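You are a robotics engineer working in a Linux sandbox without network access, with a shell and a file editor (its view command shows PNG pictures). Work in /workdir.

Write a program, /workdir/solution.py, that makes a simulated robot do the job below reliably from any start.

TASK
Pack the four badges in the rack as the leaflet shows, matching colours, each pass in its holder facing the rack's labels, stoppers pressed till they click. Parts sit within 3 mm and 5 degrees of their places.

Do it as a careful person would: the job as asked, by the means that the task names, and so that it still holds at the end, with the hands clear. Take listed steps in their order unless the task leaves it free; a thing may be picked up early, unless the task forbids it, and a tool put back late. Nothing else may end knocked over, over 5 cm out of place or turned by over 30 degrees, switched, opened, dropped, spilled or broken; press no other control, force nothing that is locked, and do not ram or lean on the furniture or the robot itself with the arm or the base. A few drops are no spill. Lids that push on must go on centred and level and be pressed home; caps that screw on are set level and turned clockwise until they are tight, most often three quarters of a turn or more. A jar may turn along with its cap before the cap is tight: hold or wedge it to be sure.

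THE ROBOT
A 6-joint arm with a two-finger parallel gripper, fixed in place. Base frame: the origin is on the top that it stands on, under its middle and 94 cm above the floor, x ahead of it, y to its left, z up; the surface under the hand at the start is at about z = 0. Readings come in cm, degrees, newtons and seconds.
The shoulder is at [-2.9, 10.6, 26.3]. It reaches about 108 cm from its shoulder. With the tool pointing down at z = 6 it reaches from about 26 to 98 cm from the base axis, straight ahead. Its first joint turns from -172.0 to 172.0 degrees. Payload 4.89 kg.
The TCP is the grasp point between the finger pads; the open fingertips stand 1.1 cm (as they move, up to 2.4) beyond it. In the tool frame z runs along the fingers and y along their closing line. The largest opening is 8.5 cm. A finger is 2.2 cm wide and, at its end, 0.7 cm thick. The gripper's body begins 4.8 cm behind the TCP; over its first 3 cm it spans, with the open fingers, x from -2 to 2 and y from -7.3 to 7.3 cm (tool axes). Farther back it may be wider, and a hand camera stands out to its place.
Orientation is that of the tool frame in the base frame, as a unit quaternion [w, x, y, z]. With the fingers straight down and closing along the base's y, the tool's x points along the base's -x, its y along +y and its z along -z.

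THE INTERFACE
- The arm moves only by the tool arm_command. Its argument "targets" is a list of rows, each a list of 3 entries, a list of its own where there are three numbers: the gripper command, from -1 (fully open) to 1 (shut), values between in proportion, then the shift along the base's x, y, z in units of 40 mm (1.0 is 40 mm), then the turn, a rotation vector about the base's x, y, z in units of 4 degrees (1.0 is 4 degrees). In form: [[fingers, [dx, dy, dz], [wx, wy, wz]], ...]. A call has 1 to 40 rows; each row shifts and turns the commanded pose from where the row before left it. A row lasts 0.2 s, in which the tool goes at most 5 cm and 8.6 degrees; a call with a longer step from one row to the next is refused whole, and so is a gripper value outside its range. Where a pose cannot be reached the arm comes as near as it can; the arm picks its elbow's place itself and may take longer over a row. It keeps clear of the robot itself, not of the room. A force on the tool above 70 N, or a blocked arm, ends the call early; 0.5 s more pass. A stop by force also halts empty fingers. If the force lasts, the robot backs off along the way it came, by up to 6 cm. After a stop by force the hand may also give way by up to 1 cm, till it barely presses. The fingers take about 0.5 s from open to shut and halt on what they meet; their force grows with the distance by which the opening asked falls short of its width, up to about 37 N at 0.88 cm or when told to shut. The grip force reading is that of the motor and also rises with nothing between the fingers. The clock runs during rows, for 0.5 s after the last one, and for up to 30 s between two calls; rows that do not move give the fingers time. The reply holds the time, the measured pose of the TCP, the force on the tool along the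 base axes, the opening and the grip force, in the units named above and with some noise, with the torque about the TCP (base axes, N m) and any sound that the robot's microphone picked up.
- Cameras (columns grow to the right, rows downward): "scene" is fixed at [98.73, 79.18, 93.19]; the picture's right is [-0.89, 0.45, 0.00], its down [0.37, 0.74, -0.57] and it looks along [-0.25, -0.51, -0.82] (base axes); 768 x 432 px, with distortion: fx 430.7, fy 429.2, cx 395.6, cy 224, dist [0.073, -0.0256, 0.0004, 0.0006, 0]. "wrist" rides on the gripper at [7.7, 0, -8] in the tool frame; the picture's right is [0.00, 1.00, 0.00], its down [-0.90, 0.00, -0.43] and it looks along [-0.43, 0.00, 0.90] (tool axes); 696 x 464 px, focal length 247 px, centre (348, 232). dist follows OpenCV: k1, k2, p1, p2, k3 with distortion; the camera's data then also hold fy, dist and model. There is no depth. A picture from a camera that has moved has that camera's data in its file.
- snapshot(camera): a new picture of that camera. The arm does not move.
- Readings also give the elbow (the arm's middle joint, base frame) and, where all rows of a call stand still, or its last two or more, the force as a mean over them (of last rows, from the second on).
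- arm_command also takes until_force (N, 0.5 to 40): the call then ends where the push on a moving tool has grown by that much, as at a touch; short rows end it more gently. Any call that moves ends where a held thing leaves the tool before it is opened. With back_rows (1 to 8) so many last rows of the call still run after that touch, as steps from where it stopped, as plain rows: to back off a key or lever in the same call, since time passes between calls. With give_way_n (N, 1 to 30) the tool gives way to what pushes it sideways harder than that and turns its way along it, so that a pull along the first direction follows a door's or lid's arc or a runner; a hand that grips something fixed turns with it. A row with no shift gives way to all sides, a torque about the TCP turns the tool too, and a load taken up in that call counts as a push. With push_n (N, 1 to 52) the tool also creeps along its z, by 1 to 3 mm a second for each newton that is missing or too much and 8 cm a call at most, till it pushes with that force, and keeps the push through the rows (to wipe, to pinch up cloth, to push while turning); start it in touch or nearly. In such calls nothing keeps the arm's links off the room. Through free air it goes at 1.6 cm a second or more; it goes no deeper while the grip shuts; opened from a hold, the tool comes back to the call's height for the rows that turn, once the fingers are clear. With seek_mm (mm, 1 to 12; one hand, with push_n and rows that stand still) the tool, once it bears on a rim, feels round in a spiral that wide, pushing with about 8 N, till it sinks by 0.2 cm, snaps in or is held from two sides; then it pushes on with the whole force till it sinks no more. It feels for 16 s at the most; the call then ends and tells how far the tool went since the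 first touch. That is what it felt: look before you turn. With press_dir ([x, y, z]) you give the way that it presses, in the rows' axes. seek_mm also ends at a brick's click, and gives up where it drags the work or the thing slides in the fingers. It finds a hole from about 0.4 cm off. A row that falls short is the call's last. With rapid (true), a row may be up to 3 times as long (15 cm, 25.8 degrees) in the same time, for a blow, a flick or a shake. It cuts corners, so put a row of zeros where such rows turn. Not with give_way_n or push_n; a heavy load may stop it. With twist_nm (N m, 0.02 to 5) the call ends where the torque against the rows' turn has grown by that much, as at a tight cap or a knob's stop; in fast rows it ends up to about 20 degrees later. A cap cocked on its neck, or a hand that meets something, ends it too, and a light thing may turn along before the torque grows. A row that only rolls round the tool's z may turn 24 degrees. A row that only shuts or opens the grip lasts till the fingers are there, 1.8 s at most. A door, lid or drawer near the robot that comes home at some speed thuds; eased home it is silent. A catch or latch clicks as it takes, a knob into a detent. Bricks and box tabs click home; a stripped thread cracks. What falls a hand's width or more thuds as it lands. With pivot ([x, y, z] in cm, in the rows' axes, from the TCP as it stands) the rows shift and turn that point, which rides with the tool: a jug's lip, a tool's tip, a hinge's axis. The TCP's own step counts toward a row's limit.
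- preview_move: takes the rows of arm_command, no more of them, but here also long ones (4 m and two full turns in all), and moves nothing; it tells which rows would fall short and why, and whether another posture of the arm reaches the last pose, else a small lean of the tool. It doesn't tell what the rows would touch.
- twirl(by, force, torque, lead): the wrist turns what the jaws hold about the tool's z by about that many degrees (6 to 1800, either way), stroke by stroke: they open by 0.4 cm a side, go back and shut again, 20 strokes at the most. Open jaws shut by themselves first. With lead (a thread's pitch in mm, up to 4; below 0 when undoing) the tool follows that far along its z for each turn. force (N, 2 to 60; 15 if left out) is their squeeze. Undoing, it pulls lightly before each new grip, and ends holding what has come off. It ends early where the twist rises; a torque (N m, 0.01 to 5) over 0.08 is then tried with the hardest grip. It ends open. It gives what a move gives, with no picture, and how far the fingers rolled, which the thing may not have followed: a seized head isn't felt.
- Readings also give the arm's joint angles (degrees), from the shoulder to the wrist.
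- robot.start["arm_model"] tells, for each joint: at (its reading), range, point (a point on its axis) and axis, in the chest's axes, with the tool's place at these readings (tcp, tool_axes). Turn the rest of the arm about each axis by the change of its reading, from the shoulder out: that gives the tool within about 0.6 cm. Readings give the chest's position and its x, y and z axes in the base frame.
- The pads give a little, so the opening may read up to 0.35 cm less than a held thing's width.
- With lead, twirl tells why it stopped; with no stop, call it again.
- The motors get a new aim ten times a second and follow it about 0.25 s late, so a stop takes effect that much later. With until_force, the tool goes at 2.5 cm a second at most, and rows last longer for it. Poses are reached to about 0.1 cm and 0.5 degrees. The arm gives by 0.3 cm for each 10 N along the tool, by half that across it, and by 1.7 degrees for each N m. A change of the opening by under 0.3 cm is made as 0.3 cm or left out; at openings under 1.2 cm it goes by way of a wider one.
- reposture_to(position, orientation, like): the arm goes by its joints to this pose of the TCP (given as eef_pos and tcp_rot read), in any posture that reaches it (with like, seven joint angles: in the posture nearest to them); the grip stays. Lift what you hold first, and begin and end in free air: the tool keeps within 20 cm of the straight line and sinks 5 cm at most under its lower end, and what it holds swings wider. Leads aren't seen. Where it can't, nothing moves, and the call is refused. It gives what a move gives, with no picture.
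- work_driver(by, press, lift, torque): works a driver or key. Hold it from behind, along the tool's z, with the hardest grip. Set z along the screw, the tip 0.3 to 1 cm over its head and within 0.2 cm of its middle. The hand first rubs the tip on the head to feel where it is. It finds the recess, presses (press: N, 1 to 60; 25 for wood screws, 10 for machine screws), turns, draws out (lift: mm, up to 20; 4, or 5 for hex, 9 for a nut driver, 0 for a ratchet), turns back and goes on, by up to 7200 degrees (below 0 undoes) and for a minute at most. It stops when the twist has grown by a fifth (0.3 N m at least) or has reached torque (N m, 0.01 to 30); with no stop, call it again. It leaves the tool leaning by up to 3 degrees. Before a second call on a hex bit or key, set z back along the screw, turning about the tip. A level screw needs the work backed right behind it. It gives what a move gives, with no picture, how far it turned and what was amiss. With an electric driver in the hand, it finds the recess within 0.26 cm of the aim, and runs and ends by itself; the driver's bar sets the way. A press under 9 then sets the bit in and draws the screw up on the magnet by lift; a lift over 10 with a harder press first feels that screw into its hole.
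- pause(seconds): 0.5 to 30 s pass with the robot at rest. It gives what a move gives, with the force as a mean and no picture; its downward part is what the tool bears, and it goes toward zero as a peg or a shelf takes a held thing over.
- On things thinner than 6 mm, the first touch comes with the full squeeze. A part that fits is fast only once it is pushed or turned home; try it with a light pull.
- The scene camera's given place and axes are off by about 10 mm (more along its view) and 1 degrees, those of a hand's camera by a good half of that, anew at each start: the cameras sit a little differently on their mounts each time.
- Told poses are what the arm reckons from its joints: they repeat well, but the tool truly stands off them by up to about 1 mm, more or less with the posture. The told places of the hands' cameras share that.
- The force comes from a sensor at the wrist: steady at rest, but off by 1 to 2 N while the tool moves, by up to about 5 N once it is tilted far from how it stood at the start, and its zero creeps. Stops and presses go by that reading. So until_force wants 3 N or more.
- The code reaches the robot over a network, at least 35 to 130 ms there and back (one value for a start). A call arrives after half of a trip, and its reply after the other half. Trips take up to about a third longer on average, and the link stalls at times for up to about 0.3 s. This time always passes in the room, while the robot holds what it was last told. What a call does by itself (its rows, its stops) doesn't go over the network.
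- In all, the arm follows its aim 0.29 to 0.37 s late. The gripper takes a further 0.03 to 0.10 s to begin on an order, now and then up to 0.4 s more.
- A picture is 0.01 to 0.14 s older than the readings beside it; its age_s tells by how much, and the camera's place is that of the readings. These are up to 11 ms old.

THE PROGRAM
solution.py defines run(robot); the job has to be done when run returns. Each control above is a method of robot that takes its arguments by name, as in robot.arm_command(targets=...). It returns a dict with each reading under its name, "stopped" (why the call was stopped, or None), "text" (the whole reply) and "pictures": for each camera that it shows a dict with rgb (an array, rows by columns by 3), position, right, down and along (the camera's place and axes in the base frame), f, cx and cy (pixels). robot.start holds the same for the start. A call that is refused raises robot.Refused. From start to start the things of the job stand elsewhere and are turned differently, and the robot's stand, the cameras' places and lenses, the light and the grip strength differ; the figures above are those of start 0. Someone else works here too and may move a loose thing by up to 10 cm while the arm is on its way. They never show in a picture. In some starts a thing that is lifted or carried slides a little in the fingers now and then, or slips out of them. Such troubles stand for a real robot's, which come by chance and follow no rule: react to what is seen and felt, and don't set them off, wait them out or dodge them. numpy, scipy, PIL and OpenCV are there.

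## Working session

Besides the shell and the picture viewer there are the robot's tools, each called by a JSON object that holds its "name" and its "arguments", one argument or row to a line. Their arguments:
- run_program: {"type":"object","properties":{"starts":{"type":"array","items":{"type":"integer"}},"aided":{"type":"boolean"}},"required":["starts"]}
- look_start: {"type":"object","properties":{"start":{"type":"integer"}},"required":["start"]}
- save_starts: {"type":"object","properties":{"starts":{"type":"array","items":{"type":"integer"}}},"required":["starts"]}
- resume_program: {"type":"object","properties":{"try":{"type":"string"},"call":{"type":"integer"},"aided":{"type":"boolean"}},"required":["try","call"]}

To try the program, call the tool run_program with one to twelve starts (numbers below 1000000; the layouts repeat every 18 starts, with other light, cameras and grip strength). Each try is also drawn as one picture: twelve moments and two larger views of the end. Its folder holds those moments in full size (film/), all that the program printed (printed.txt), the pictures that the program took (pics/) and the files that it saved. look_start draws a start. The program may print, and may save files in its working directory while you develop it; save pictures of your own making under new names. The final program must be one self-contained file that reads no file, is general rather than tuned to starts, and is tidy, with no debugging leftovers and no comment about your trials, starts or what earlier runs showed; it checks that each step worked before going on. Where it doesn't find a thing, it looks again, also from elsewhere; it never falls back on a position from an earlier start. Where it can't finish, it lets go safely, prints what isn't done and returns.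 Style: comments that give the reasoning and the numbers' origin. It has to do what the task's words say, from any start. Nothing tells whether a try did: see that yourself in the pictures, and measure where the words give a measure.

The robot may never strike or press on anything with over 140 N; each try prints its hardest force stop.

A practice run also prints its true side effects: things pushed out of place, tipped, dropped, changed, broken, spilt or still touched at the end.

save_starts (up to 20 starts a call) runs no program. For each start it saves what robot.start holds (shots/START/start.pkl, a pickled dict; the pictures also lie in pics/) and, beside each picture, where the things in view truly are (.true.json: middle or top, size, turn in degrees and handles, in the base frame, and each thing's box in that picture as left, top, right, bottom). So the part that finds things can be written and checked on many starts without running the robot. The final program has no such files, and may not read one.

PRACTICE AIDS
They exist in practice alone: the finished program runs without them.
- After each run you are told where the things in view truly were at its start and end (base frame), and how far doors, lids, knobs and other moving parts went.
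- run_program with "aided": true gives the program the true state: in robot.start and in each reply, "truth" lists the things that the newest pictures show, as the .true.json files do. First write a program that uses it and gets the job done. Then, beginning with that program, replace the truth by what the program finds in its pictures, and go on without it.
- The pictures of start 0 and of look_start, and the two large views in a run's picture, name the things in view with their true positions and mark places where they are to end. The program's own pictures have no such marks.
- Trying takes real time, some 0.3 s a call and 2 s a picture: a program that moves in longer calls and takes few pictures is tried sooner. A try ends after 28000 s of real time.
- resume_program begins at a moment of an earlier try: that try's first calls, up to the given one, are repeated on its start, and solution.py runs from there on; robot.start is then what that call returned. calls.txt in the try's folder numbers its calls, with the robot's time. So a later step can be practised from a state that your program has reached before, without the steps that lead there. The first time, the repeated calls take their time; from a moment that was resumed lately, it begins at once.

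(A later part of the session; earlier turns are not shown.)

```bash
cd /workdir; cat src/f_kit.py src/dd_fallen.py
```

```text
# ------------------------------------------------------------------------- finding the kit

# log(red / green), log(blue / green) and log lightness against the table, as the wrist camera shows them.
COLOURS = {"orange": (0.55, -0.8, -0.95), "black": (0.12, -0.15, -1.35),
           "blue": (-0.25, 0.35, -0.95), "green": (-0.25, -0.4, -1.0)}
# For each coloured kind: the patch that shows its colour, lines that cross a mark on one face only,
# and the spread along them that parts the marked face from the plain one (below 0: the back is marked).
# A pass's front goes from white to its band (over 0.2 against under 0.07); a holder's back has a clip
# (over 0.11 against under 0.06).
MARKS = {PASS: (patch(2.0, 0.1, 7.0, 7.9), patch(1.8, 0.1, 4.7, 7.7).swapaxes(0, 1), 0.14),
         BUNDLE: (patch(2.8, 0.6, 3.2, 4.8), patch(1.4, 0.2, 6.6, 8.6), -0.08)}


def hue(tints):
    """One colour from several views of a patch, in the terms of COLOURS."""
    red, green, blue = np.average([colour for _, colour in tints], 0, [weight for weight, _ in tints])
    return np.array([red - green, blue - green, (red + green + blue) / 3])


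def name_colours(hues, names):
    """Gives each hue another of the names; None unless one way of doing so is clearly the best."""
    ways = sorted((np.sum(np.subtract(hues, [COLOURS[name] for name in way]) ** 2), way)
                  for way in itertools.permutations(names))
    # Swapping even the two closest of the four colours adds over 0.5.
    return ways[0][1] if len(ways) == 1 or ways[1][0] - ways[0][0] > 0.3 else None


def part_tints(views, kind, pose, hiders):
    """The tints of a part's coloured patch, on both of its faces."""
    return [t for side in (0, 180) for t in tint(views, pose @ turn(z=side), MARKS[kind][0], (0, 1, 0), hiders)]


def facing(views, kind, pose, hiders):
    """Above 0 if a part's front is where the pose has it, below if its back is; a close look counts about 1."""
    _, lines, limit = MARKS[kind]
    return sum(weight * front * np.sign(limit) * np.clip(2 * np.log(spread / abs(limit)), -1, 1) for front in (1, -1)
               for weight, spread in pattern(views, pose @ turn(z=90 - 90 * front), lines, hiders))


def likeness(views, kind, colour, pose, hiders):
    """How much the colours at a pose look like those of the part, 0 to 1."""
    if kind in MARKS:
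        tints = part_tints(views, kind, pose, hiders)
        # Turned up to the lamp, a colour looks up to twice as strong.
        errors = [min(np.sum((hue([t]) - np.multiply(COLOURS[colour], (k, k, 1))) ** 2) for k in (1, 1.5, 2))
                  for t in tints]
        return np.exp(-np.array(errors)).sum() / max(len(tints), 2)
    if kind is STOPPER:                 # white, whichever side is up
        tints = tint(views, pose, filled([block(0, 0, 3.5, 0.2, 1, 1)], 0.4), pose[2, :3], hiders)
        return 1 if tints and np.abs(hue(tints)[:2]).max() < 0.2 else 0.3
    # A sleeve's floor is bluer than its open mouth, by 0.1 or more.
    ends = [[t for side in (UP, -UP) for t in tint(views, pose, filled([block(0, 0, 3, 0.4, z, z)], 0.4), side, hiders)]
            for z in (0.1, 11.5)]
    return 0.8 if not all(ends) or (hue(ends[0]) - hue(ends[1])) @ (-1, 1, 0) < 0 else 1


class Stray:
    """A part that has fallen; its pose is None as long as it has not been found."""

    def __init__(self, kind, colour):
        self.kind, self.colour, self.pose = kind, colour, None
        self.spot = None                # where it was lost or last seen
        self.fresh = False              # whether it has just been seen, so that its pose can be trusted
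        self.searches = 0               # how often it was sought again, with nothing else left to do


class Stand:
    """A stand, and the parts still in it as {slot: (colour, turn of the part's front)}."""

    def __init__(self, kind, pose):
        self.kind, self.pose = kind, pose
        self.parts = {slot: (None, 0) for slot in kind.slots}
        self.studied = False
        self.home = None                # where it stood before it was pulled nearer

    def part(self, slot):
        return self.pose @ shift(*slot, 1.0) @ turn(z=self.parts[slot][1])


class Kit:
    """What is known of the things on the table, and the looks that find it out."""

    def __init__(self, arm):
        self.arm, self.rack, self.leaflet = arm, None, None
        self.brinks, self.brink = [], None      # stretches of the table's edge, and the one that a pass is slid to
        self.stands, self.stoppers, self.strays = {}, [], []
        self.explored = False
        self.labels = []                # each pocket's colour
        self.packed = [0] * 4           # how many of the four steps are done at each pocket

    def things(self, *without, sight=False):
        """All known things but the named ones, as (pose, blocks) that bar the arm or else the sight."""
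        # The arm keeps off the rack and the stands as wholes, unless a fallen part may lie between their walls.
        things, fine = {}, sight or self.strays
        if self.rack is not None:
            things["rack"] = self.rack, RACK.blocks if fine else [RACK.blocks[0], block(0, 0, 20.5, 1.75, 0, 4)]
            things.update({k: (self.rack, [self.badge(k)]) for k in range(4) if self.packed[k]})
        if self.leaflet is not None:
            things["board"] = self.leaflet @ LEAFLET_LEAN, [block(0, -0.25, 21.8, 0.25, 0, 29.9)]
            things["prop"] = self.leaflet, [block(0, -10, 15, 10, 0, 1), block(0, -13, 11, 6, 0, 9)]
        for kind, stand in self.stands.items():
            things[kind] = stand.pose, kind.stand.blocks if fine else [block(0, 0, *kind.base, 0, kind.top)]
            half_x, half_y, height = kind.size
            leaning = [block(0, 0, half_x, half_y + 0.4, 0, height)]
            for slot in stand.parts:
                things[kind, slot] = stand.part(slot), kind.opaque if sight else leaning
        for k, pose in enumerate(self.stoppers):
            things[STOPPER, k] = pose, [STOPPER.body]
        for stray in self.strays:
            if stray.pose is not None:
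                things[stray] = stray.pose, stray.kind.opaque if sight else [stray.kind.body]
        return [thing for name, thing in things.items() if name not in without]

    def room(self, *without):
        return Room(self.things(*without), self.brink)

    def hiders(self, *without):
        return self.things(*without, sight=True)

    def stand_hiders(self, stand):
        """What would hide a stand at a pose: the other things, and the parts that move with it."""
        kind = stand.kind
        others = self.hiders(kind, *((kind, slot) for slot in stand.parts))
        return lambda pose: others + [(pose @ shift(*slot, 1.0), kind.opaque) for slot in stand.parts]

    def rack_hiders(self, held):
        others = self.hiders("rack", *range(4)) + held
        return lambda pose: others + [(pose, [self.badge(k) for k in range(4) if self.packed[k]])]

    def badge(self, k):
        return block(POCKET_X[k], 0, *SLEEVE.size[:2], 0, RIM + 1.2 * (self.packed[k] > 3))

    def corners(self):
        """Points that are sure to be over the table: the things' corners and the robot's foot."""
        return np.vstack([(0, 0, 0), *(apply(pose, corners_of(*b)) for pose, blocks in self.things("board") for b in blocks)])

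    def on_table(self, points):
        """Whether the points lie among the things, or up to 6 cm beyond them."""
        hull = cv2.convexHull(self.corners()[:, :2].astype(np.float32))
        return all(cv2.pointPolygonTest(hull, p[:2].tolist(), True) > -6 for p in points)

    def free_places(self, near, half_x, half_y, *without):
        """Places on the table, the nearest first, with a patch of this size and 2 cm more clear round them."""
        room, patch_points = self.room(*without), filled([block(0, 0, half_x, half_y, 3, 3)], 2)
        spots = [apply(self.rack, (x, y, 0)) for x in range(-40, 41, 4) for y in range(-40, 21, 4)]
        for spot in sorted(spots, key=lambda spot: np.linalg.norm(spot - near[:3, 3])):
            for yaw in range(0, 360, 45):
                place = flat(*spot[:2], yaw_of(near) + yaw)
                around = apply(place, patch_points)
                if room.distance(around).min() > 2.9 and self.on_table(around):
                    yield place

    def handy_places(self, stray, half_x, half_y):
        """Free places for a stray, beginning in its direction at the middle of the arm's reach."""
        spot = SHOULDER[:2] + 65 * unit(stray.pose[:2, 3] - SHOULDER[:2])
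        return self.free_places(flat(*spot, 0), half_x, half_y, stray)

    def look_at(self, point, azimuth, slant, distance=28, span=(0, 0, 0)):
        """A view of the point from about this side and slant, as a list; empty if the arm can't get it.

        It also takes in the places that lie span to either side of the point.
        """
        arm, room = self.arm, self.room()
        outward = np.degrees(np.arctan2(point[1], point[0] - SHOULDER[0]))
        leans = sorted(itertools.product((0, -20, 20, -40, -60), (0, -25, 25)), key=np.linalg.norm)
        for aside, extra in itertools.product((0, -20, 20, -40, 40), (0, 8)):
            eye = point + apply(turn(z=azimuth + aside) @ turn(y=slant), UP * (distance + extra))
            for ahead, across in leans:
                tools = [turn(z=outward) @ turn(across, ahead) @ turn(z=yaw) @ DOWN for yaw in range(0, 360, 20)]
                for tool in sorted(tools, key=lambda tool: gap(tool, arm.pose)[1]):
                    tool[:3, 3] = eye - apply(tool, arm.mount.true[:3, 3])
                    x, y, z = apply(inv(tool @ arm.mount.true), point + np.outer((0, -1, 1), span)).T
                    # The point has to show above the fingers, with room round it.
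                    if (abs(x[0]) < 0.7 * z[0] and -0.5 * z[0] < y[0] < -0.22 * z[0] and tool[2, 3] > 15
                            and (abs(x) < 1.3 * z).all() and (abs(y + 0.35 * z) < 0.4 * z).all()
                            and room.admits([tool], 8.5, 2) and arm.route(tool, room)):
                        arm.travel(tool, room)
                        return [arm.look()]
        return []

    def look_over(self, pose):
        """A view from nearly straight above, leaning to the robot's side."""
        return self.look_at(pose[:3, 3], np.degrees(np.arctan2(-pose[1, 3], -pose[0, 3])), 10, 34)

    def sweep(self, radius, height, azimuths):
        """Views along an arc high over the table, with the pictures' long side pointing outward."""
        arm, room, views = self.arm, self.room(), []
        for azimuth in sorted(azimuths, reverse=bool(azimuth_of(arm.pose) > np.mean(azimuths))):
            tool = flat(*SHOULDER[:2], azimuth) @ shift(radius, 0, height) @ turn(z=-90) @ DOWN
            if room.admits([tool], 8.5, 2) and room.swings([arm.joints[0], inverse(tool)[0]], 1):
                arm.travel(tool, room)
                views.append(arm.look())
        return views

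    def survey(self):
        """Views all over the table, from lower down than the first ones."""
        return self.sweep(64, 47, range(-80, 101, 20))     # farther round, the robot's mast is in the way

    def roll_views(self, point, height):
        """Four views from one place over the point.  Only the last joint turns, so that the arm's
        own error, which changes with its posture, is the same in all of them."""
        room, joints = self.room(), None
        outward = np.degrees(np.arctan2(point[1], point[0] - SHOULDER[0]))
        rolls = np.array([-135, -45, 45, 135]) * (1 if self.arm.joints[5] < 0 else -1)
        for level in range(height, 45, 3):
            joints = perch(flat(*point[:2], outward) @ DOWN, level)
            tools = [forward([*joints[:5], roll])[0] for roll in rolls] if joints is not None else []
            if tools and all(room.admits([tool], 8.5, 2) for tool in tools):
                return [self.arm.travel(tool, room) or self.arm.look() for tool in tools]
        return []

    def explore(self):
        """Finds the rack, calibrates the camera on it, and finds everything else."""
        arm = self.arm
        if self.rack is None:           # with nothing known, the hand goes straight up, above the 27 cm of the leaflet
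            arm.rise(max(45 - arm.pose[2, 3], 0), step=4)
        self.stands, self.stoppers = {}, []
        _TAG[0] = 'survey'  #DBG
        views = []
        # The shoulder could swing into the leaflet, too, so the arm goes no farther right than the rack.
        for azimuth in range(90, -91, -30):
            views += self.sweep(52, 58, [azimuth])
            score, rack = rough_rack(views)
            if score > 0.8 and azimuth < azimuth_of(rack) + 15:
                break
        if score < 0.55:
            views += self.survey()
            score, rack = rough_rack(views)
        if score < 0.55:
            raise Trouble("the rack was not found")
        _TAG[0] = 'high'  #DBG
        high = self.roll_views(rack[:3, 3], 32)
        views += high
        fit = calibrate(views, rack, 4)
        self.rack = fit.pose
        log('high calibration', xyy(self.rack), fit.support, arm.mount.true[:3, 3])  #DBG
        if fit.support < SURE:
            raise Trouble("the views of the rack do not agree")
        self.find_leaflet(views)
        _TAG[0] = 'survey'  #DBG
        views += self.sweep(52, 58, [azimuth - 30, azimuth - 60])
        if not self.read_labels(views):
            for side, x in itertools.product((-90, 90), (-10, 10)):
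                views += self.look_at(apply(self.rack, (x, 0, 0)), yaw_of(self.rack) + side, 20, 40)
            if not self.read_labels(views):
                raise Trouble("the rack's labels could not be read")
        for kind in (SLEEVE, BUNDLE, PASS):
            if not self.find_stand(kind, views, self.rack, 60):
                views += self.survey()
                if not self.find_stand(kind, views, self.rack, 90):
                    raise Trouble(f"the stand of the {kind.name}s was not found")
        # The inserts need the camera right to 0.05 cm at close range, so it is calibrated again there.
        _TAG[0] = 'low'  #DBG
        ends = sorted((apply(self.rack, (x, 0, 0)) for x in (-7, 7)), key=np.linalg.norm)
        low = self.roll_views(ends[0], 17)
        fit = fit_mount(low + high, self.rack, self.hiders("rack"))
        log('low calibration', xyy(fit.pose), fit.support, arm.mount.true[:3, 3])  #DBG
        if fit.support < 0.65:          # a true fit has over 0.8, a trapped one about 0.5
            raise Trouble("the camera could not be calibrated")
        self.rack = fit.pose
        views += low
        self.leaflet = fit_leaflet(views, self.leaflet).pose
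        self.spot_stoppers(views, self.rack, 65)
        self.explored = True
        for pose in self.stoppers: tcheck('stopper', 'stopper', pose, 1.7)  #DBG

    def read_labels(self, views):
        """Turns the rack's frame so that y points to the labels; returns whether their colours were clear."""
< truncated lines 270-421 >
... in (0, 30, -30, 55, -55)]:
            if not self.stoppers:
                self.spot_stoppers(self.look_over(spot), spot, 24)
        if not self.stoppers:
            raise Trouble("a stopper was not found")

    def find_brinks(self):
        """Stretches of the table's edge: long lines at its height that have all things on one side."""
        _TAG[0] = 'brink'  #DBG
        views, brinks = self.survey(), []
        for score, pose in search(views, BRINK, SHOULDER, 85, range(180), 600, 0.5, hiders=self.hiders()):
            if score > 0.55:            # the edge scores 0.6 to 1, the floor's grain about 0.45
                pose = Fit(views, BRINK, pose @ turn(z=180 * (inv(pose)[1, 3] > 0)), (0, 1, 0, 0, 0, 3)).pose
                # What lies beyond a clearer edge belongs to other furniture.
                beyond = any(abs(x) < 15 and y > 3 for x, y in ((inv(brink) @ pose)[:2, 3] for brink in brinks))
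                if not beyond and apply(inv(pose), self.corners())[:, 1].max() < 1:
                    brinks.append(pose)
        return brinks

    def feel_brink(self):
        """Comes at the table's edge from outside, just below its top.  Corrects its place, or returns False."""
        arm, room, tips = self.arm, Room(self.things()), DOWN @ shift(z=-finger_tip(0))
        for tool in (self.brink @ shift(0, 3.5, -0.8) @ turn(z=side) @ tips for side in (90, -90)):
            if room.admits([raised(tool, 2), raised(tool, 6)], 0, 1):
                arm.grip(0)
                arm.travel(raised(tool, 6), room)
                felt = (arm.straight(tool, 0.3, until_force=4)
                        and not arm.straight(shift(*-4 * self.brink[:3, 1]) @ tool, 0.15, until_force=4))
                off = (inv(self.brink) @ arm.pose)[1, 3] - 1.1      # half a finger's width
                log('! felt brink', felt, off, arm.pose[:3, 3])  #DBG
                arm.straight(raised(tool, 6))
                self.brink = self.brink @ shift(y=off)
                return felt and abs(off) < 1
        return False

    def look_round(self, point, count, slant, distance):
        return [view for azimuth in range(slant, slant + 360, 360 // count)
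                for view in self.look_at(point, azimuth, slant, distance)]

    def back_in_stand(self, stray, views):
        """Whether a stray stands straight in a slot of its stand; if so it counts as the stand's again."""
        kind, stand, hiders = stray.kind, self.stands[stray.kind], self.hiders(stray)
        for slot in set(kind.slots) - set(stand.parts):
            pose = stand.pose @ shift(*slot, 1.0)
            support = Fit(views, FALLEN[kind], pose, (0.02, 0.02, 0.02, 0.3, 0.05, 0.05), hiders=hiders).support
            vote = facing(views, kind, pose, hiders) if kind in MARKS else 1
            log('  in slot?', slot, round(support, 2), vote, likeness(views, kind, stray.colour, pose, hiders))  #DBG
            if support > FOUND and abs(vote) > 0.2 and likeness(views, kind, stray.colour, pose, hiders) > 0.4:
                stand.parts[slot] = stray.colour, 0 if vote > 0 else 180
                self.strays.remove(stray)
                return True
        return False

    def track_down(self, stray, spot):
        """Looks for a stray round a spot, and then round its likeliest place until closer looks bear that out."""
        def credit(pose):
            as_expected = expected is not None and gap(pose, expected)[0] < 1.5
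            return likeness(views, kind, stray.colour, pose, hiders) * (1.5 if as_expected else 1)

        def best(guesses, centre, radius):
            guesses = guesses + guess_fallen(views, kind, things, centre, radius)
            if kind is SLEEVE:          # upright on the table, it is too faint to show single edges
                guesses += [pose for _, pose in search(views, FALLEN[kind], centre, radius, range(0, 180, 5), 20, 0.35)
                            if Room(things).distance(apply(pose, FALLEN[kind].points + UP)).min() > 0][:5]
            merit, pose = fit_fallen(views, kind, guesses, Room(things), hiders, credit)  #DBG
            if pose is not None: log('! tracked', len(views), round(merit, 2), apply(pose, (0, 0, kind.size[2] / 2)), 'z', pose[:3, 2], 'y', pose[:3, 1]); tcheck('tracked', kind.name, pose, kind.size[2])  #DBG
            return merit, pose  #DBG
            return fit_fallen(views, kind, guesses, Room(things), hiders, credit)

        kind, expected, things, hiders = stray.kind, stray.pose, self.things(stray), self.hiders(stray)
        stray.spot, stray.pose, stray.fresh = np.r_[spot[:2], 3], None, False
        _TAG[0] = 'track ' + kind.name  #DBG
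        views = self.look_round(stray.spot, 6, 22, 36)
        lay = expected is not None and abs(expected[2, 2]) < 0.5     # then it can't have got up by itself
        if kind in self.stands and not lay and self.back_in_stand(stray, views):
            return
        # True fits score 0.25 to 0.75, and false ones up to 0.38.
        leaning = [] if expected is None else [expected @ turn(x=a) for a in range(-27, 28, 9)]
        merit, pose = best(leaning, stray.spot, 28)
        if merit < 0.38:
            views += self.survey()
            merit, pose = best([] if pose is None else [pose], stray.spot, 50)
        for slant in (30, 14, 38):
            if merit < 0.15:
                break
            stray.pose, before = pose, apply(pose, (0, 0, kind.size[2] / 2))
            views = views[-7:] + self.look_round(before, 4, slant, 26)
            merit, pose = best([pose, pose @ upended(kind)], before, 12)
            middle = apply(pose, (0, 0, kind.size[2] / 2))
            vote = facing(views, kind, pose, hiders) if kind in MARKS else 1
            if merit > 0.2 and np.linalg.norm(middle - before) < 1 and abs(vote) > 0.4:
                pose = resting_stopper(views, pose, hiders) if kind is STOPPER else pose
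                log('! tracked 0 0 [0,0,0] z', pose[:3, 2]); tcheck('tracked', kind.name, pose, kind.size[2])  #DBG
                foot = lowest(kind, pose)       # whatever reaches down to the table rests on it
                stray.pose = raised(pose, -foot * (foot < 0.4)) @ turn(z=0 if vote > 0 else 180)
                stray.spot, stray.fresh = middle, True
                return
        stray.pose = None

# ------------------------------------------------------------------- seeing a fallen part

def on_edges(views, points, tangents):
    """How well each point, of rows of them, lies on an edge along its tangent in all views: up to 1."""
    total = count = 0
    for view in views:
        uv = view.project(points)
        way = unit(view.project(points + 0.1 * tangents) - uv) @ (1, -1j)
        total = total - (sample(view.edges, uv) @ (1, 1j) * way ** 2).real
        count = count + sample(view.free, uv)
    return total / np.maximum(count, 2.5)       # two views can agree by chance


def slid_sleeve(view, pose):
    """The pose of a held sleeve if the view shows that it has slid from the given one, else None.

    The camera looks into its mouth and sees both rim and floor; the flat parts it sees only edge-on.
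    """
    grip = shift(z=10)
    poses = np.array([pose @ shift(x, 0, z) @ grip @ turn(y=tilt) @ inv(grip) for x, z, tilt in itertools.product(
        np.arange(-1, 1.1, 0.1), np.arange(-2, 0.9, 0.2), np.arange(-14, 14.1, 0.7))])
    turns, across = poses[:, :3, :3].swapaxes(1, 2), np.abs(SLEEVE_ENDS.tangents[:, 1]) > 0.7
    scores = on_edges([view], SLEEVE_ENDS.points[across] @ turns + poses[:, None, :3, 3],
                      SLEEVE_ENDS.tangents[across] @ turns).mean(1)
    fits = [Fit([view], SLEEVE_ENDS, guess, (0.3, 0.05, 0.3, 0.5, 2, 0.5), (2, 2))
            for guess in [pose, *poses[np.argsort(-scores)[:10]]]]
    # The rack's edges show through it, so another pose has to match one more of its four short edges.
    fit = max(fits, key=lambda fit: fit.support + 0.25 * (fit is fits[0]))
    # The fit is good to 0.25 cm sideways, 0.5 cm in height and 1.5 degrees.  A sleeve that has
    # only sunk by less than 1 cm goes in as it is, and it can't move out of the pads' plane.
    move, spin = step_between(np.eye(4), inv(pose) @ fit.pose)
    log('in hand', move, spin, round(fit.support, 2))  #DBG
    if fit.support > 0.8 and (abs(move[0]) > 0.4 or abs(move[2]) > 1 or abs(spin[1]) > 2):
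        return pose @ shift(move[0], 0, move[2]) @ turn(y=spin[1])
    return None


def straight_edges(view, things):
    """The rays to both ends of each straight edge in a view, less the edges of the known things."""
    grey = np.uint8(np.clip(view.image.mean(2) * 15, 0, 255))
    lines = cv2.createLineSegmentDetector(quant=0.7).detect(grey)[0].reshape(-1, 2, 2)
    lines = lines[(np.linalg.norm(lines[:, 0] - lines[:, 1], axis=1) > 12) & sample(view.free, lines).all(1)]
    rays = np.dstack([(lines - view.centre) / view.f, np.ones((len(lines), 2))]) @ view.camera[:3, :3].T
    eye = view.camera[:3, 3]
    for pose, blocks in things:
        normal = unit(np.cross(rays[:, 0], rays[:, 1]))
        known = ~view.in_sight(eye + 150 * rays.mean(1), [(pose, np.add(blocks, [[-0.5], [0.5]]))])
        known &= np.abs(normal @ pose[:3, :3]).min(1) < 0.04
        if len(blocks) > 4:             # the rack and the stands are modelled edge for edge
            corners = unit(apply(pose, [corners_of(*b) for b in blocks]) - eye)
            known &= ((np.abs(corners @ normal.T) < 0.008).sum(1) > 1).any(0)
        rays = rays[~known]
    return rays


def distinct(rows, scores, room, spare, count):
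    """Indices of the best rows of points that lie mostly clear of the known things, and apart."""
    kept = []
    for k in np.argsort(-scores):
        if (len(kept) < count and (room.distance(rows[k]) > spare).mean() > 0.6
                and all(np.linalg.norm((rows[k] - rows[other]).mean(0)) > 0.6 for other in kept)):
            kept.append(k)
    return kept


def loose_edges(views, things, centre, radius):
    """The ends, in space, of edges that many views agree on and that belong to no known thing."""
    found = [np.zeros((0, 2, 3))]
    seen = [(view.camera[:3, 3], straight_edges(view, things)) for view in views]
    for (eye, rays), (other_eye, others) in itertools.permutations(seen, 2):
        # Each edge in one view is cut with the plane of each edge in the other.
        normal = unit(np.cross(others[:, 0], others[:, 1]))
        slant = np.einsum("aek,bk->abe", rays, normal) + 1e-12
        ends = eye + rays[:, None] * ((normal @ (other_eye - eye))[:, None] / slant)[..., None]
        middle, length = ends.mean(2), np.linalg.norm(ends[:, :, 0] - ends[:, :, 1], axis=2)
        overlap = np.einsum("abek,bk->abe", np.cross(others, (middle - other_eye)[:, :, None]), normal) * (1, -1) > 0
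        sound = overlap & (np.abs(slant) > 0.1) & (ends[..., 2] > 0) & (ends[..., 2] < 15)
        found.append(ends[sound.all(2) & (length > 2.5) & (length < 12.5)
                          & (np.linalg.norm(middle - centre, axis=2) < radius)])
    ends = np.concatenate(found)[:30000]        # the most rows that OpenCV samples at once
    if not len(ends):
        return ends
    rows, way = np.linspace(ends[:, 0], ends[:, 1], 12, axis=1)[:, 1:-1], ends[:, 1:] - ends[:, :1]
    scores = on_edges(views, rows, unit(way)).mean(1) * np.linalg.norm(way, axis=(1, 2)) ** 0.25
    return ends[distinct(rows, scores, Room(things), 0.1, 40)]


def guess_fallen(views, kind, things, centre, radius):
    """Likely poses of a part: it is laid against each loose edge and swung round it."""
    half_x, half_y, height = (3.5, 0, BUNDLE.size[2]) if kind is BUNDLE else kind.size
    end = upended(kind) if kind is STOPPER else np.eye(4)       # a stopper is as wide as that only at its top
    swings = np.array([turn(x=angle) @ corner @ end for angle in range(0, 360, 8)
                       for corner in (shift(half_x, half_y), shift(half_x, -half_y), turn(y=90) @ shift(half_x))])
    edges = loose_edges(views, things, centre, radius)
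    poses = np.reshape([pose_of(a, [b - a, np.cross(UP, b - a), np.cross(b - a, np.cross(UP, b - a))]) @ swings
                        for a, b in [*edges, *edges[:, ::-1]]], (-1, 4, 4))
    if not len(poses):
        return []
    shape = Shape(face_outline(half_x, 0, 0, height)) if kind is BUNDLE else FALLEN[kind]
    turns, along = poses[:, :3, :3].swapaxes(1, 2), np.abs(shape.tangents[::2, 0]) > 0.7
    rows = shape.points[::2] @ turns + poses[:, None, :3, 3]
    hits = on_edges(views, rows, shape.tangents[::2] @ turns)
    resting = np.abs(rows[..., 2].min(1) - 2) < 2.5     # on the table, a stand or the rack's walls
    scores = (hits[:, along].mean(1) + hits[:, ~along].mean(1)) * resting
    return [pose @ way for pose in poses[distinct(rows, scores, Room(things), -0.2, 25)]
            for way in (np.eye(4), upended(kind))]


def upended(kind):
    return shift(z=kind.size[2]) @ turn(y=180)


def resting_stopper(views, pose, hiders):
    """A stopper's edges are faint and alike, so a free fit may have it rolled the wrong way.  This
    gives the way of resting on the table that fits best, unless the free fit is clearly better."""
    level, shape = flat(*apply(pose, (0, 0, 0.85))[:2], yaw_of(pose)), FALLEN[STOPPER]
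    fits = [Fit(views, shape, laid(level, angle), (0.3, 0.3, 0.3, 0, 3, 3), (4, 3, 2, 2), hiders)
            for angle in STOPPER_RESTS]
    best = max(fits, key=lambda fit: fit.support * (abs(lowest(STOPPER, fit.pose)) < 0.25))
    return best.pose if best.support > 0.85 * Fit(views, shape, pose, hiders=hiders).support else pose


def fit_fallen(views, kind, guesses, room, hiders, likeness):
    """(merit, pose) of the best fit in all six freedoms.  A fit loses merit for what is hidden
    of it, for reaching into other things or hanging in the air, and by likeness(pose), 0 to 1."""
    shape, middle = FALLEN[kind], shift(z=kind.size[2] / 2)
    core = patch(kind.size[0] - 0.5, 0, 0.5, kind.size[2] - 0.5)[::3, ::3].reshape(-1, 3)

    def judged(guess):
        fit = Fit(views, shape, guess, (1, 1, 1, 10, 10, 10), (4, 3, 2, 2), hiders)
        shown = sum(len(match.points) for match in fit.matches) / len(views) / len(shape.points)
        outer, inner = (room.distance(apply(fit.pose, points)) for points in (shape.points, core))
        rests = (outer > -0.15).mean() * (inner > -0.15).mean() * (outer.min() < 0.6)
        return fit.support * np.sqrt(shown) * rests * likeness(fit.pose), fit.pose

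    fits = [judged(guess) for guess in guesses]
    # Edges side by side trap a fit, so the best ones start again from a little way off.
    for nudges in np.random.default_rng(0).normal(0, (0.25,) * 3 + (4,) * 3, (2, 5, 6)):
        fits += [judged(pose @ middle @ shift(*nudge[:3]) @ turn(*nudge[3:]) @ inv(middle))
                 for _, pose in sorted(fits, key=lambda fit: -fit[0])[:4] for nudge in nudges]
    return max(fits, key=lambda fit: fit[0], default=(0, None))
```

```bash
cd /workdir; sed -n 286,500p src/g_pack.py
```

```text
                pose, hold = self.origin
                self.arm.travel(raised(pose @ self.grasp, 8), self.kit.room())
                self.arm.straight(raised(pose @ self.grasp, -0.4), step=0.3, until_force=4)
                self.let_go(hold)

    def look_for(self, stray):
        """Finds a part that the hand has just lost or set down."""
        _HELD[:] = []; log('! lost', self.arm.pose[:3, 3], [(t['name'][:12], t['centre'], t['tilt']) for t in _TRUTH[0] or [] if t['tilt'] > 4])  #DBG
        spot = self.arm.pose[:3, 3]
        self.arm.rise(np.clip(22 - spot[2], 0, 8))
        if stray not in self.kit.strays:
            self.kit.strays.append(stray)
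        self.kit.track_down(stray, spot)

    def pack_stray(self, stray):
        """Takes a fallen part to the rack, or first stands it up.  Returns False if no grip serves."""
        kit, kind, stray.fresh = self.kit, stray.kind, False
        pockets = [k for k in range(4) if kit.packed[k] == STEPS.index(kind) and stray.colour in (None, kit.labels[k])]

        def plan(pose):
            return self.plan(kind, pose, stray, pockets, 55)

        if kind is STOPPER and stray.pose[2, 2] > 0.98 and stray.pose[2, 3] < 0.3:     # it lies as the others do
            kit.strays.remove(stray)
            kit.stoppers.append(flat(*stray.pose[:2, 3], yaw_of(stray.pose)))
            return True
        # A pass that slants more than the hand can is gripped askew, by well under the pads' angle of friction.
        top = shift(z=kind.hold.top - kind.hold.depth / 2)
        for askew in (0, 10, -10, 20, -20, 30, -30) if kind is PASS else (0,):
            pose = stray.pose @ top @ turn(x=askew) @ inv(top)
            if chosen := plan(pose):
                break
        else:
            return self.stand_up(stray, plan) or kind is PASS and self.slide_to_brink(stray, plan, pockets[0])
        grasp, k, turned = chosen
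        log('== take stray', kind.name, 'askew', askew, 'pocket', k, 'lean', np.degrees(np.arccos(-grasp[2, 2])))  #DBG
        with self.minding(stray):
            self.take_stray(stray, pose, grasp, kind.hold, 0.12, askew)
            self.install(kind, k, turned)
        return True

    def take_stray(self, stray, pose, grasp, hold, slack, askew=False):
        self.hover(pose, grasp, hold)
        self.take(pose, grasp, hold, slack, askew)
        self.kit.strays.remove(stray)
        self.lift(stray.kind)

    def berths(self, stray, plan):
        """Places to stand a fallen part up in, from which plan(pose) finds a grip on its top."""
        kit = self.kit
        if stray.kind not in MARKS:
            places = list(filter(plan, itertools.islice(kit.handy_places(stray, 5, 2), 64)))
            if stray.kind is SLEEVE:
                return places
            # Let go within 40 degrees of upright, a stopper settles on its plug.
            return [laid(place, angle) for angle in (0, 12, -12, 25, -25) for place in places]
        # A flat part stands in the gap between two slots of the sleeves' empty stand, and leans either way.
        kit.study(SLEEVE)
        gaps = [kit.stands[SLEEVE].pose @ shift(0, y, 1.0) @ turn(z=side) for y in (0, -3.8, 3.8) for side in (-90, 90)]
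        ways = [(place, [lean for lean in (-20, 20) if plan(place @ turn(x=lean))]) for place in gaps]
        # Where only one way will do, it is set down with a bias to that side.
        return [place @ turn(x=0.3 * sum(leans)) for count in (2, 1) for place, leans in ways if len(leans) == count]

    def beds(self, stray):
        """Places to lay a fallen part down in the open: on either face, or on a side unless it is flat."""
        half_x, half_y, height = stray.kind.size
        for place in itertools.islice(self.kit.handy_places(stray, 4, height / 2), 400):
            if stray.kind is STOPPER:
                yield from (laid(place, angle) for angle in (90, -90, 105, -105))
            for rest in {SLEEVE: (0, 180, 90, 270), BUNDLE: (0, 180)}.get(stray.kind, ()):
                yield place @ shift(0, height / 2, half_x if rest % 180 else half_y) @ turn(x=90) @ turn(z=rest)

    def stand_up(self, stray, plan):
        """Stands a fallen part up; if no grip serves for that, lays it where one does.  Returns whether it could."""
        def serves(pose, grasp, hold):
            tool = pose @ grasp
            # Down at a stopper's height, a hand that leans by over 50 degrees meets the table.
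            return ((stray.kind is not STOPPER or tool[2, 2] < -0.64)
                    and room.admits([tool, above(tool, 2), above(tool, 4.5), raised(tool, 9)], hold.opening, 0.05))

        def moves(places):
            return ((place, pick) for place in places for pick in picks if serves(place, *pick))

        room = self.kit.room(stray)
        grips = grasps_by_ends() if stray.kind is STOPPER else list(grasps_fallen(stray.kind))
        picks = [grip for grip in grips if serves(stray.pose, *grip)]
        log('! picks', len(picks))  #DBG
        if not picks:
            return stray.kind is not PASS and self.drag(stray, lambda pose: any(serves(pose, *grip) for grip in grips))
        berths = self.berths(stray, plan)
        room = self.kit.room(stray)
        berth, pick = next(moves(berths), (None, None))
        if not pick:
            onward = [grip for grip in grips if any(serves(place, *grip) for place in berths)]
            log('! onward', len(berths), len(onward))  #DBG
            beds = (bed for bed in self.beds(stray) if any(serves(bed, *grip) for grip in onward))
            berth, pick = next(moves(beds), (None, None))
        if not pick:
            return False
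        log('== stand up', stray.kind.name, berth[:3, 3], berth[2, 2], 'grasp', pick[0][:3, 3], 'lean', np.degrees(np.arccos(-pick[0][2, 2])))  #DBG
        with self.minding(stray):
            self.take_stray(stray, stray.pose, *pick, 0.5)
            self.set_down(berth)
            _TAG[0] = 'set down'; self.arm.look(); tcheck('set', stray.kind.name, self.arm.pose @ inv(self.grasp), stray.kind.size[2])  #DBG
            self.let_go(pick[1])
        stray.pose = berth
        self.look_for(stray)
        return True

    def drag(self, stray, good):
        """Draws a hemmed-in part, under the shut fingertips, the shortest free way to where good(pose) holds.

        Returns whether it did.  Pressed with 8 N, a part follows them to within a tenth of the way.
        """
        arm, kit, kind, pose = self.arm, self.kit, stray.kind, stray.pose
        room, body = kit.room(stray), apply(pose, filled([kind.body], 0.7)).clip((-np.inf, -np.inf, 0.5))
        # A bundle rests on its lanyard, which is below its middle.
        spots = apply(pose, [(x, 0, 4.25 if kind is BUNDLE else kind.size[2] / 2) for x in (0, -2, 2)])
        tools = [tool for lean in (0, 15, 30) for spot in spots for tool in pokes(spot + kind.size[1] * UP, lean)
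                 if body[:, 2].max() < 5 and room.admits([tool, raised(tool, 5)], 0)]
        for length, bearing in itertools.product((3, 5, 8, 12) if tools else (), range(0, 360, 20)):
            strokes = [shift(*apply(turn(z=bearing), (t, 0, 0))) for t in range(length + 1)]
            gaps = [room.distance(apply(stroke, body)).min() for stroke in strokes]
            if (min(gaps) < min(0.45, gaps[0] - 0.1) or not kit.on_table(apply(strokes[-1], spots))
                    or not all(good(stroke @ pose) for stroke in strokes[-2:])):
                continue
            for tool in tools:
                if room.admits([stroke @ tool for stroke in strokes] + [raised(strokes[-1] @ tool, 5)], 0):
                    log('== drag', kind.name, length, bearing, 'lean', np.degrees(np.arccos(-tool[2, 2])))  #DBG
                    with self.minding(stray):
                        arm.grip(0)
                        arm.travel(raised(tool, 5), kit.room())
                        arm.straight(raised(tool, -0.8), step=0.2, until_force=4)
                        if gap(arm.pose, tool)[0] > 0.6:
                            raise Trouble(f"the fingertips did not come down on the {kind.name}")
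                        arm.follow([], rest=4, push_n=8, press_dir=[0, 0, -1])
                        arm.straight(strokes[-1] @ arm.aim, step=0.3, push_n=8, press_dir=[0, 0, -1])
                    stray.pose = strokes[-1] @ pose
                    self.look_for(stray)
                    return True
        return False

    def way_out(self, stray, pose):
        """The way of a lying pass to where it juts 2.8 cm over the edge, with its middle still 1.5 cm inside."""
        kit, goal, way = self.kit, self.kit.brink @ shift(y=-1.5), []
        left = inv(goal) @ pose
        if abs(left[0, 3]) > 2 or left[1, 3] < -7 or abs(yaw_of(left)) > 15:    # the last 5 cm go straight out
            fixed = kit.room(stray, *((STOPPER, n) for n in range(len(kit.stoppers))))
            loose = Room([(stopper, [STOPPER.body]) for stopper in kit.stoppers])
            if not (way := way_over_table(pose, goal @ shift(y=-5), fixed, loose)):
                return []
        return way + [between([pose, *way][-1], goal, t) for t in (1 / 3, 2 / 3, 1)]

    def choose_brink(self, stray, pose, good):
        """Settles on the nearest edge that a pass can be slid to and that is good; returns whether there is one."""
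        kit, tried = self.kit, []
        kit.brinks = kit.brinks or kit.find_brinks()
        for kit.brink in sorted(kit.brinks, key=lambda brink: gap(brink, pose)[0]):
            if (len(tried) < 4 and all(gap(kit.brink, other)[0] > 12 for other in tried)
                    and all(good(kit.brink @ shift(x, -1.5)) for x in (0, -2, 2))):
                tried.append(kit.brink)
                log('! brink', xyy(kit.brink))  #DBG
                if self.way_out(stray, pose) and kit.feel_brink():
                    return True
        kit.brink = None
        return False

    def slide_to_brink(self, stray, plan, k):
        """Slides a pass that lies too flat for any grip part way over the table's edge, to be taken by its faces.

        Returns whether it got on.  The pass lags behind the fingertips, so it is seen anew after each stroke.
        """
        kit, (x, y, z) = self.kit, apply(stray.pose, (0, 0, PASS.size[2] / 2))
        pose = flat(x, y, np.degrees(np.arctan2(*stray.pose[1::-1, 2])) - 90)
        propped = z > 0.35              # then the first stroke only draws it off what it rests on
        # The grip is aimed 0.15 high, so that it lifts the pass rather than bend it over the edge.
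        own = shift(z=0.2) @ turn(y=180 * (stray.pose[2, 1] > 0)) @ turn(x=-90) @ shift(z=-PASS.size[2] / 2)
        if (kit.stands[PASS].parts or abs(stray.pose[2, 1]) < 0.7
                or not self.choose_brink(stray, raised(pose, z * propped), lambda place: plan(place @ own))):
            return False
        for _ in range(24):
            left = inv(kit.brink @ shift(y=-1.5)) @ pose
            if abs(left[0, 3]) < 1.5 and abs(left[1, 3]) < 0.35 and abs(yaw_of(left)) < 5:
                stray.fresh = True
                return True
            way = self.way_out(stray, raised(pose, z * propped))
            lane = Room([(step, [block(0, 0, 2.9, 4.5, -5, 9)]) for step in way])
            if bars := [n for n, stopper in enumerate(kit.stoppers) if not clear_of(lane, stopper, 0)]:
                self.fetch_stopper(bars[0], k, lane)
                continue
            with self.minding(stray):
                pose = self.stroke(stray, [raised(pose, z * propped), *way], propped)
            fit = locate([self.arm.look()], LYING, flat(*pose[:2, 3], yaw_of(pose)), 3, 12,
                         lambda _: kit.hiders(stray), wooden=False)
            log('! stroke', xyy(pose), xyy(inv(pose) @ fit.pose), fit.support); tcheck('slid', 'pass', fit.pose @ own, PASS.size[2])  #DBG
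            pose, stray.pose = fit.pose, fit.pose @ own
            if propped or fit.support < FOUND:
                break
        self.look_for(stray)
        return True

    def stroke(self, stray, way, propped):
        """Takes a lying pass along a way, for as far as one hold of the fingertips serves; returns where that ends."""
        arm, room = self.arm, self.kit.room(stray)
        for last, (push, opening) in itertools.product(range(min(len(way) - 1, 8), 0, -1), pushes()):
            tools = [pose @ push for pose in way[:last + 1]]
            fitting = not propped if opening else gap(way[0], way[last])[1] < 5
            if fitting and room.admits([raised(tools[0], 6), *tools, raised(tools[-1], 8)], opening):
                break
        else:
            raise Stuck("a pass lies flat where it can't be slid to the table's edge")
        log('== stroke', last, opening, 'lean', np.degrees(np.arccos(-push[2, 2])))  #DBG
        arm.grip(opening)
        arm.travel(raised(tools[0], 6), room)
        if arm.straight(raised(tools[0], -1.2), step=0.3, until_force=4) or gap(arm.pose, tools[0])[0] > 1.2:
```

```bash
cd /workdir; cat src/b_shapes.py; cat dev/h0.py dev/x12.py; cat dev/sl.sh
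```

```text
# --------------------------------------------------------------------------------- shapes

def outline(x, y, half_x, half_y, z):
    """The four edges of a level rectangle."""
    corners = [(x + a * half_x, y + b * half_y, z) for a, b in ((-1, -1), (1, -1), (1, 1), (-1, 1))]
    return list(zip(corners, corners[1:] + corners[:1]))


def face_outline(half_x, y, z0, z1):
    """The four edges of an upright rectangle: foot, side, top, side."""
    corners = [(-half_x, y, z0), (half_x, y, z0), (half_x, y, z1), (-half_x, y, z1)]
    return list(zip(corners, corners[1:] + corners[:1]))


def block(x, y, half_x, half_y, z0, z1):
    return (x - half_x, y - half_y, z0), (x + half_x, y + half_y, z1)


def filled(blocks, spacing):
    """Points all through the blocks."""
    return np.array([p for low, high in blocks for p in itertools.product(
        *(np.linspace(a, b, 1 + int(np.ceil(abs(b - a) / spacing))) for a, b in zip(low, high)))])


def walls(x, y, outer, inner, top):
    """The four walls of a pocket, as blocks."""
    (a, b), (c, d) = outer, inner
    return ([block(x, y + s * (b + d) / 2, a, (b - d) / 2, 0, top) for s in (-1, 1)]
            + [block(x + s * (a + c) / 2, y, (a - c) / 2, b, 0, top) for s in (-1, 1)])


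class Shape:
    """The edges that a thing shows, as points with tangents, and the blocks that hide them."""

    def __init__(self, edges, blocks=(), spacing=0.5):
        points, tangents = [], []
        for start, end in np.array(edges, float):
            length = np.linalg.norm(end - start)
            count = max(1, int(length / spacing))
            points += [start + (end - start) * (k + 1) / (count + 1) for k in range(count)]
            tangents += [(end - start) / length] * count
        self.points, self.tangents = np.array(points), np.array(tangents)
        self.blocks = np.array(blocks, float).reshape(-1, 2, 3)


# All sizes below were measured by fitting these outlines to calibrated close-ups of the kit.
POCKET_X = (15.6, 5.2, -5.2, -15.6)     # the rack's pockets, left to right as seen from its labels


def rack_shape(labelled):
    edges, blocks = outline(0, 0, 21.2, 3.2, 1.2), [block(0, 0, 21.2, 3.2, -1, 1.2)]
    for x in POCKET_X:
        edges += outline(x, 0, 4.9, 1.745, 4.0) + outline(x, 0, 4.25, 1.1, 3.75)
        blocks += walls(x, 0, (4.9, 1.745), (4.25, 1.1), 3.75)
        for end in (x - 4, x + 4) if labelled else ():      # each pocket has a label on its wall and one before it
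            edges += [((end, 1.76, 1.5), (end, 1.76, 3.7)), ((end, 1.9, 1.21), (end, 3.0, 1.21))]
    return Shape(edges, blocks)


def leaflet_shape():
    """The board's outline and its long printed lines."""
    lines = [((-21, 0), (21, 0)), ((-21, 30), (21, 30)), ((-21, 0), (-21, 30)), ((21, 0), (21, 30)),
             ((-20, 26.8), (20, 26.8)), ((-20, 13.6), (20, 13.6)),
             ((-20, 7.35), (-6.4, 7.35)), ((-20, 5.3), (-6.4, 5.3))]
    return Shape([apply(LEAFLET_LEAN, [(x, 0, z) for x, z in line]) for line in lines], spacing=1.0)


def patch(half_x, y, z0, z1):
    """Level rows of points all over an upright rectangle on a thing's face."""
    x, z = np.meshgrid(np.linspace(-half_x, half_x, 12), np.linspace(z0, z1, 12))
    return np.dstack([x, np.full_like(x, y), z])


# How a thing is gripped: the height of its top, how far below that the fingertips go, the
# opening to come with, and the width that the gripper then reads.
Hold = collections.namedtuple("Hold", "top depth opening width")


class Kind:
    """One sort of part: its half width, half thickness and height, and how it is gripped."""

    def __init__(self, name, size, hold):
        self.name, self.size, self.hold = name, size, Hold(size[2], *hold)
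        self.body = block(0, 0, *size[:2], 0, size[2])
        self.opaque = [self.body]       # the blocks that hide what lies behind it


class Slotted(Kind):
    """A sort of part that comes upright in a stand with four slots (all widths are halves)."""

    def __init__(self, name, size, hold, opaque, slot, outer, inner, top):
        super().__init__(name, size, hold)
        self.top = top
        self.opaque = [block(0, 0, *b) for b in opaque]     # these allow for its leaning either way in its slot
        self.base = (slot[0] + outer[0] + 0.25, slot[1] + outer[1] + 0.85)
        self.slots = [(a * slot[0], b * slot[1]) for a in (-1, 1) for b in (-1, 1)]
        edges, blocks = outline(0, 0, *self.base, 1.0), [block(0, 0, *self.base, -1, 1.0)]
        for x, y in self.slots:
            edges += outline(x, y, *outer, top) + outline(x, y, *inner, top)
            blocks += walls(x, y, outer, inner, top)
        self.stand = Shape(edges, blocks)
        # The stand is pulled by an empty slot: by its outer wall if a finger fits in, else by both walls.
        thickness = outer[1] - inner[1] if inner[1] > 1 else 2 * outer[1]
        self.handle, self.handle_offset = Hold(top, 1.3, thickness + 1.8, thickness), outer[1] - thickness / 2


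LEAFLET_LEAN = shift(z=0.62) @ turn(x=30.35)
RACK, LABELLED_RACK, LEAFLET = rack_shape(False), rack_shape(True), leaflet_shape()
SLEEVE = Slotted("sleeve", (4.2, 1.05, 11.6), (2.6, 4.5, 2.1), [],
                 slot=(5.3, 3.8), outer=(4.8, 1.65), inner=(4.3, 1.15), top=2.8)
BUNDLE = Slotted("bundle", (3.7, 0.65, 10.4), (1.9, 2.5, 0.16), [(3.8, 0.8, 0, 5.8), (3.6, 0.45, 0, 10.5)],
                 slot=(4.8, 4.2), outer=(4.1, 0.8), inner=(3.57, 0.28), top=2.8)
PASS = Slotted("pass", (2.7, 0.04, 8.56), (1.8, 2.5, 0.08), [(2.8, 0.15, 0, 4), (2.8, 0.35, 4, 8.6)],
               slot=(3.8, 3.0), outer=(3.3, 0.57), inner=(2.85, 0.12), top=3.2)
# A stopper is held by its head alone: fingertips lower than that would land on the sleeve's rim.
STOPPER = Kind("stopper", (4.2, 1.05, 1.7), (0.95, 4.0, 2.1))
# The head's edges show 0.035 inside its ends.  That matters: only its length tells an end's upper edge from the lower.
STOPPER_HEAD = Shape(outline(0, 0, 4.165, 1.04, 1.7) + outline(0, 0, 4.165, 1.04, 0.6),
                     [block(0, 0, 4.165, 1.04, 0.6, 1.7)], 0.3)
STOPPER_RESTS = (0, 62, -62, 90, -90, 180)      # its rolls at rest: on plug, plug and head, side, top
SLEEVE_ENDS = Shape(outline(0, 0, 4.2, 1.05, 11.6) + outline(0, 0, 4.2, 1.05, 0.1), spacing=0.3)    # rim and floor
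STEPS = [SLEEVE, BUNDLE, PASS, STOPPER]
# What shows of a part that has fallen: a sleeve's floor, rim and side seams; a holder's plate and
# the lanyard wound round it; a pass's outline; a stopper's head and the narrower plug under it.
FALLEN = {SLEEVE: Shape([edge for z in (0, 11.25, 11.6) for edge in outline(0, 0, 4.2, 1.05, z)]
                        + face_outline(4.2, 0, 0.5, 11.1)[1::2] + face_outline(3.95, 0, 0.5, 11.1)[1::2]),
          BUNDLE: Shape(face_outline(3.5, -0.1, 0, 10.4)
                        + face_outline(3.6, 0.6, 2.8, 5.7) + face_outline(3.6, -0.6, 2.8, 5.7),
                        [block(0, -0.1, 3.5, 0.08, 0, 10.4), block(0, 0, 3.6, 0.6, 2.8, 5.7)]),
          PASS: Shape(face_outline(2.7, 0, 0, 8.56)),
          STOPPER: Shape(outline(0, 0, 4.2, 1.05, 1.7) + outline(0, 0, 4.2, 1.05, 0.6) + outline(0, 0, 3.97, 0.81, 0),
                         [block(0, 0, 4.2, 1.05, 0.6, 1.7), block(0, 0, 3.97, 0.81, 0, 0.6)], 0.3)}
# A lying part can only be gripped across its width, with the fingertips just off the table.
# That would buckle a pass.
ACROSS = {SLEEVE: Hold(1.05, 1.55, 8.5, 8.4), BUNDLE: Hold(0.65, 1.2, 8.5, 7.0), STOPPER: Hold(1.7, 1.4, 8.5, 8.4)}
LYING = Shape(outline(0, 0, 2.7, 4.28, 0.08), spacing=0.3)      # a pass on the table, from its middle; y is to its top
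BRINK = Shape([((-15, 0, 0), (15, 0, 0))])                      # a stretch of the table's edge; y points off the table
RIM = 12.8                              # the top of a sleeve in the rack


def rolled(angle):
    """A stopper turned about its long middle line."""
    return shift(z=0.85) @ turn(x=angle) @ shift(z=-0.85)


def lowest(kind, pose):
    return apply(pose, FALLEN[kind].points)[:, 2].min()


def laid(place, angle):
    """A stopper that touches the table at a place, rolled by an angle."""
    return raised(place @ rolled(angle), -lowest(STOPPER, rolled(angle)))
def restore_state(robot, STATE):
    told = Mount(pickle.load(open('/workdir/shots/0/start.pkl', 'rb')))
    Mount.__init__ = lambda self, s: self.__dict__.update(told.__dict__)
    P = Packer(robot); o = pickle.load(open('/workdir/runs/' + STATE, 'rb')); s = o['state']; k = P.kit
    P.arm.mount.true, P.arm.mount.margin = o['mount'], 5
    k.rack, k.leaflet, k.stoppers, k.packed, k.labels, k.explored = s['rack'], s['leaflet'], s['stoppers'], s['packed'], s['labels'], True
    for K in STEPS[:3]:
        k.stands[K] = Stand(K, s['stands'][K.name][0]); k.stands[K].parts = s['stands'][K.name][1]; k.stands[K].studied = True
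    P.arm.fingers = 1 - P.arm.opening / 4.25; _P[0] = P
    return P
def true_pass(P, colour):
    name = dict(orange='visitor', black='staff', blue='contractor', green='press')[colour]
    return next((t for t in P.arm.reply.get('truth') or [] if name + ' pass' in t['name']), None)
STATES = {'056_start167/v057.pkl': 534.3, '056_start168/v057.pkl': 586.7, '056_start170/v052.pkl': 468.8, '056_start172/v052.pkl': 470.7, '056_start173/v052.pkl': 453.6, '056_start174/v093.pkl': 803.9, '056_start176/v050.pkl': 437.5, '056_start178/v063.pkl': 591.8, '056_start179/v054.pkl': 499.1, '056_start181/v055.pkl': 539.2, '056_start183/v051.pkl': 460.1, '056_start189/v109.pkl': 1071.8, '057_start175/v054.pkl': 522.8, '057_start177/v051.pkl': 452.9, '057_start180/v051.pkl': 468.2, '057_start182/v054.pkl': 520.6, '057_start184/v052.pkl': 456.1, '057_start185/v057.pkl': 539.3, '057_start187/v057.pkl': 520.7, '057_start194/v063.pkl': 548.2, '057_start196/v055.pkl': 526.0, '057_start199/v055.pkl': 524.8, '057_start201/v054.pkl': 464.6, '057_start207/v084.pkl': 684.6}
def run(robot):
    S = min(STATES, key=lambda s: abs(STATES[s] - robot.start['clock'])); P = restore_state(robot, S); arm, kit = P.arm, P.kit
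    rng = np.random.default_rng(); dropped = []; install = P.install
    def drop(kind, k, turned):
        if kind is PASS and not kit.stands[PASS].parts and not dropped:
            dropped.append(k); room = kit.room()
            for _ in range(3000):
                c = between(kit.stands[PASS].pose, P.pocket(k, 0), rng.random())[:2, 3] + rng.normal(0, 5, 2)
                pose = flat(*c, rng.uniform(0, 360)) @ shift(z=rng.uniform(2, 8)) @ turn(x=30)
                if room.distance(np.array([[*c, 3]]))[0] > 2.2 and room.admits([pose @ P.grasp, raised(pose @ P.grasp, 8)], 2.5, 1) and room.distance(apply(pose, filled([PASS.body], 1))).min() > 0.8 and arm.route(pose @ P.grasp, room): break
            arm.travel(pose @ P.grasp, room); arm.grip(2.5); arm.follow([], rest=5); print('dropped', true_pass(P, kit.labels[k]))
            raise Lost('dropped')
        install(kind, k, turned)
        if min(kit.packed) == 3: raise Stuck('done')
    P.install = drop
    try: P.pack()
    except (Trouble, Stuck) as e: print('END', repr(e)); log('TROUBLE', e)
    P.withdraw()
for d in "$@"; do for r in /workdir/runs/$d*; do echo "#### $r"; cat $r/printed.txt | cut -c1-200; awk '/^! lost/{f=1} f' $r/log.txt | grep -E "^(== |! (brink|felt|stroke|setback|insert|gauge|picks)|TROUBLE|TRUE (slid|gripped|carried|placed))" | sed 's/contractor pass\|visitor pass\|staff pass\|press pass//' | cut -c1-130; done; done
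```

```bash
cd /workdir; ls runs | tail -5; ls runs/066*; grep -v "foot" runs/066*/printed.txt | cut -c1-220 | head -120
```

```text
062_start236
063_start182
064_start182
065_start182
066_start182
calls.txt
film
film.png
log.txt
pics
printed.txt
solution.py
v000.pkl
v001.pkl
v002.pkl
v003.pkl
v004.pkl
v005.pkl
v006.pkl
v007.pkl
v008.pkl
v009.pkl
v010.pkl
v011.pkl
v012.pkl
v013.pkl
v014.pkl
v015.pkl
v016.pkl
v017.pkl
v018.pkl
v019.pkl
v020.pkl
v021.pkl
v022.pkl
v023.pkl
v024.pkl
v025.pkl
v026.pkl
v027.pkl
v028.pkl
v029.pkl
v030.pkl
v031.pkl
v032.pkl
v033.pkl
v034.pkl
v035.pkl
v036.pkl
v037.pkl
v038.pkl
v039.pkl
v040.pkl
v041.pkl
v042.pkl
v043.pkl
v044.pkl
v045.pkl
v046.pkl
v047.pkl
v048.pkl
v049.pkl
v050.pkl
v051.pkl
v052.pkl
v053.pkl
v054.pkl
v055.pkl
v056.pkl
Setback: dropped
END Stuck('done')
```

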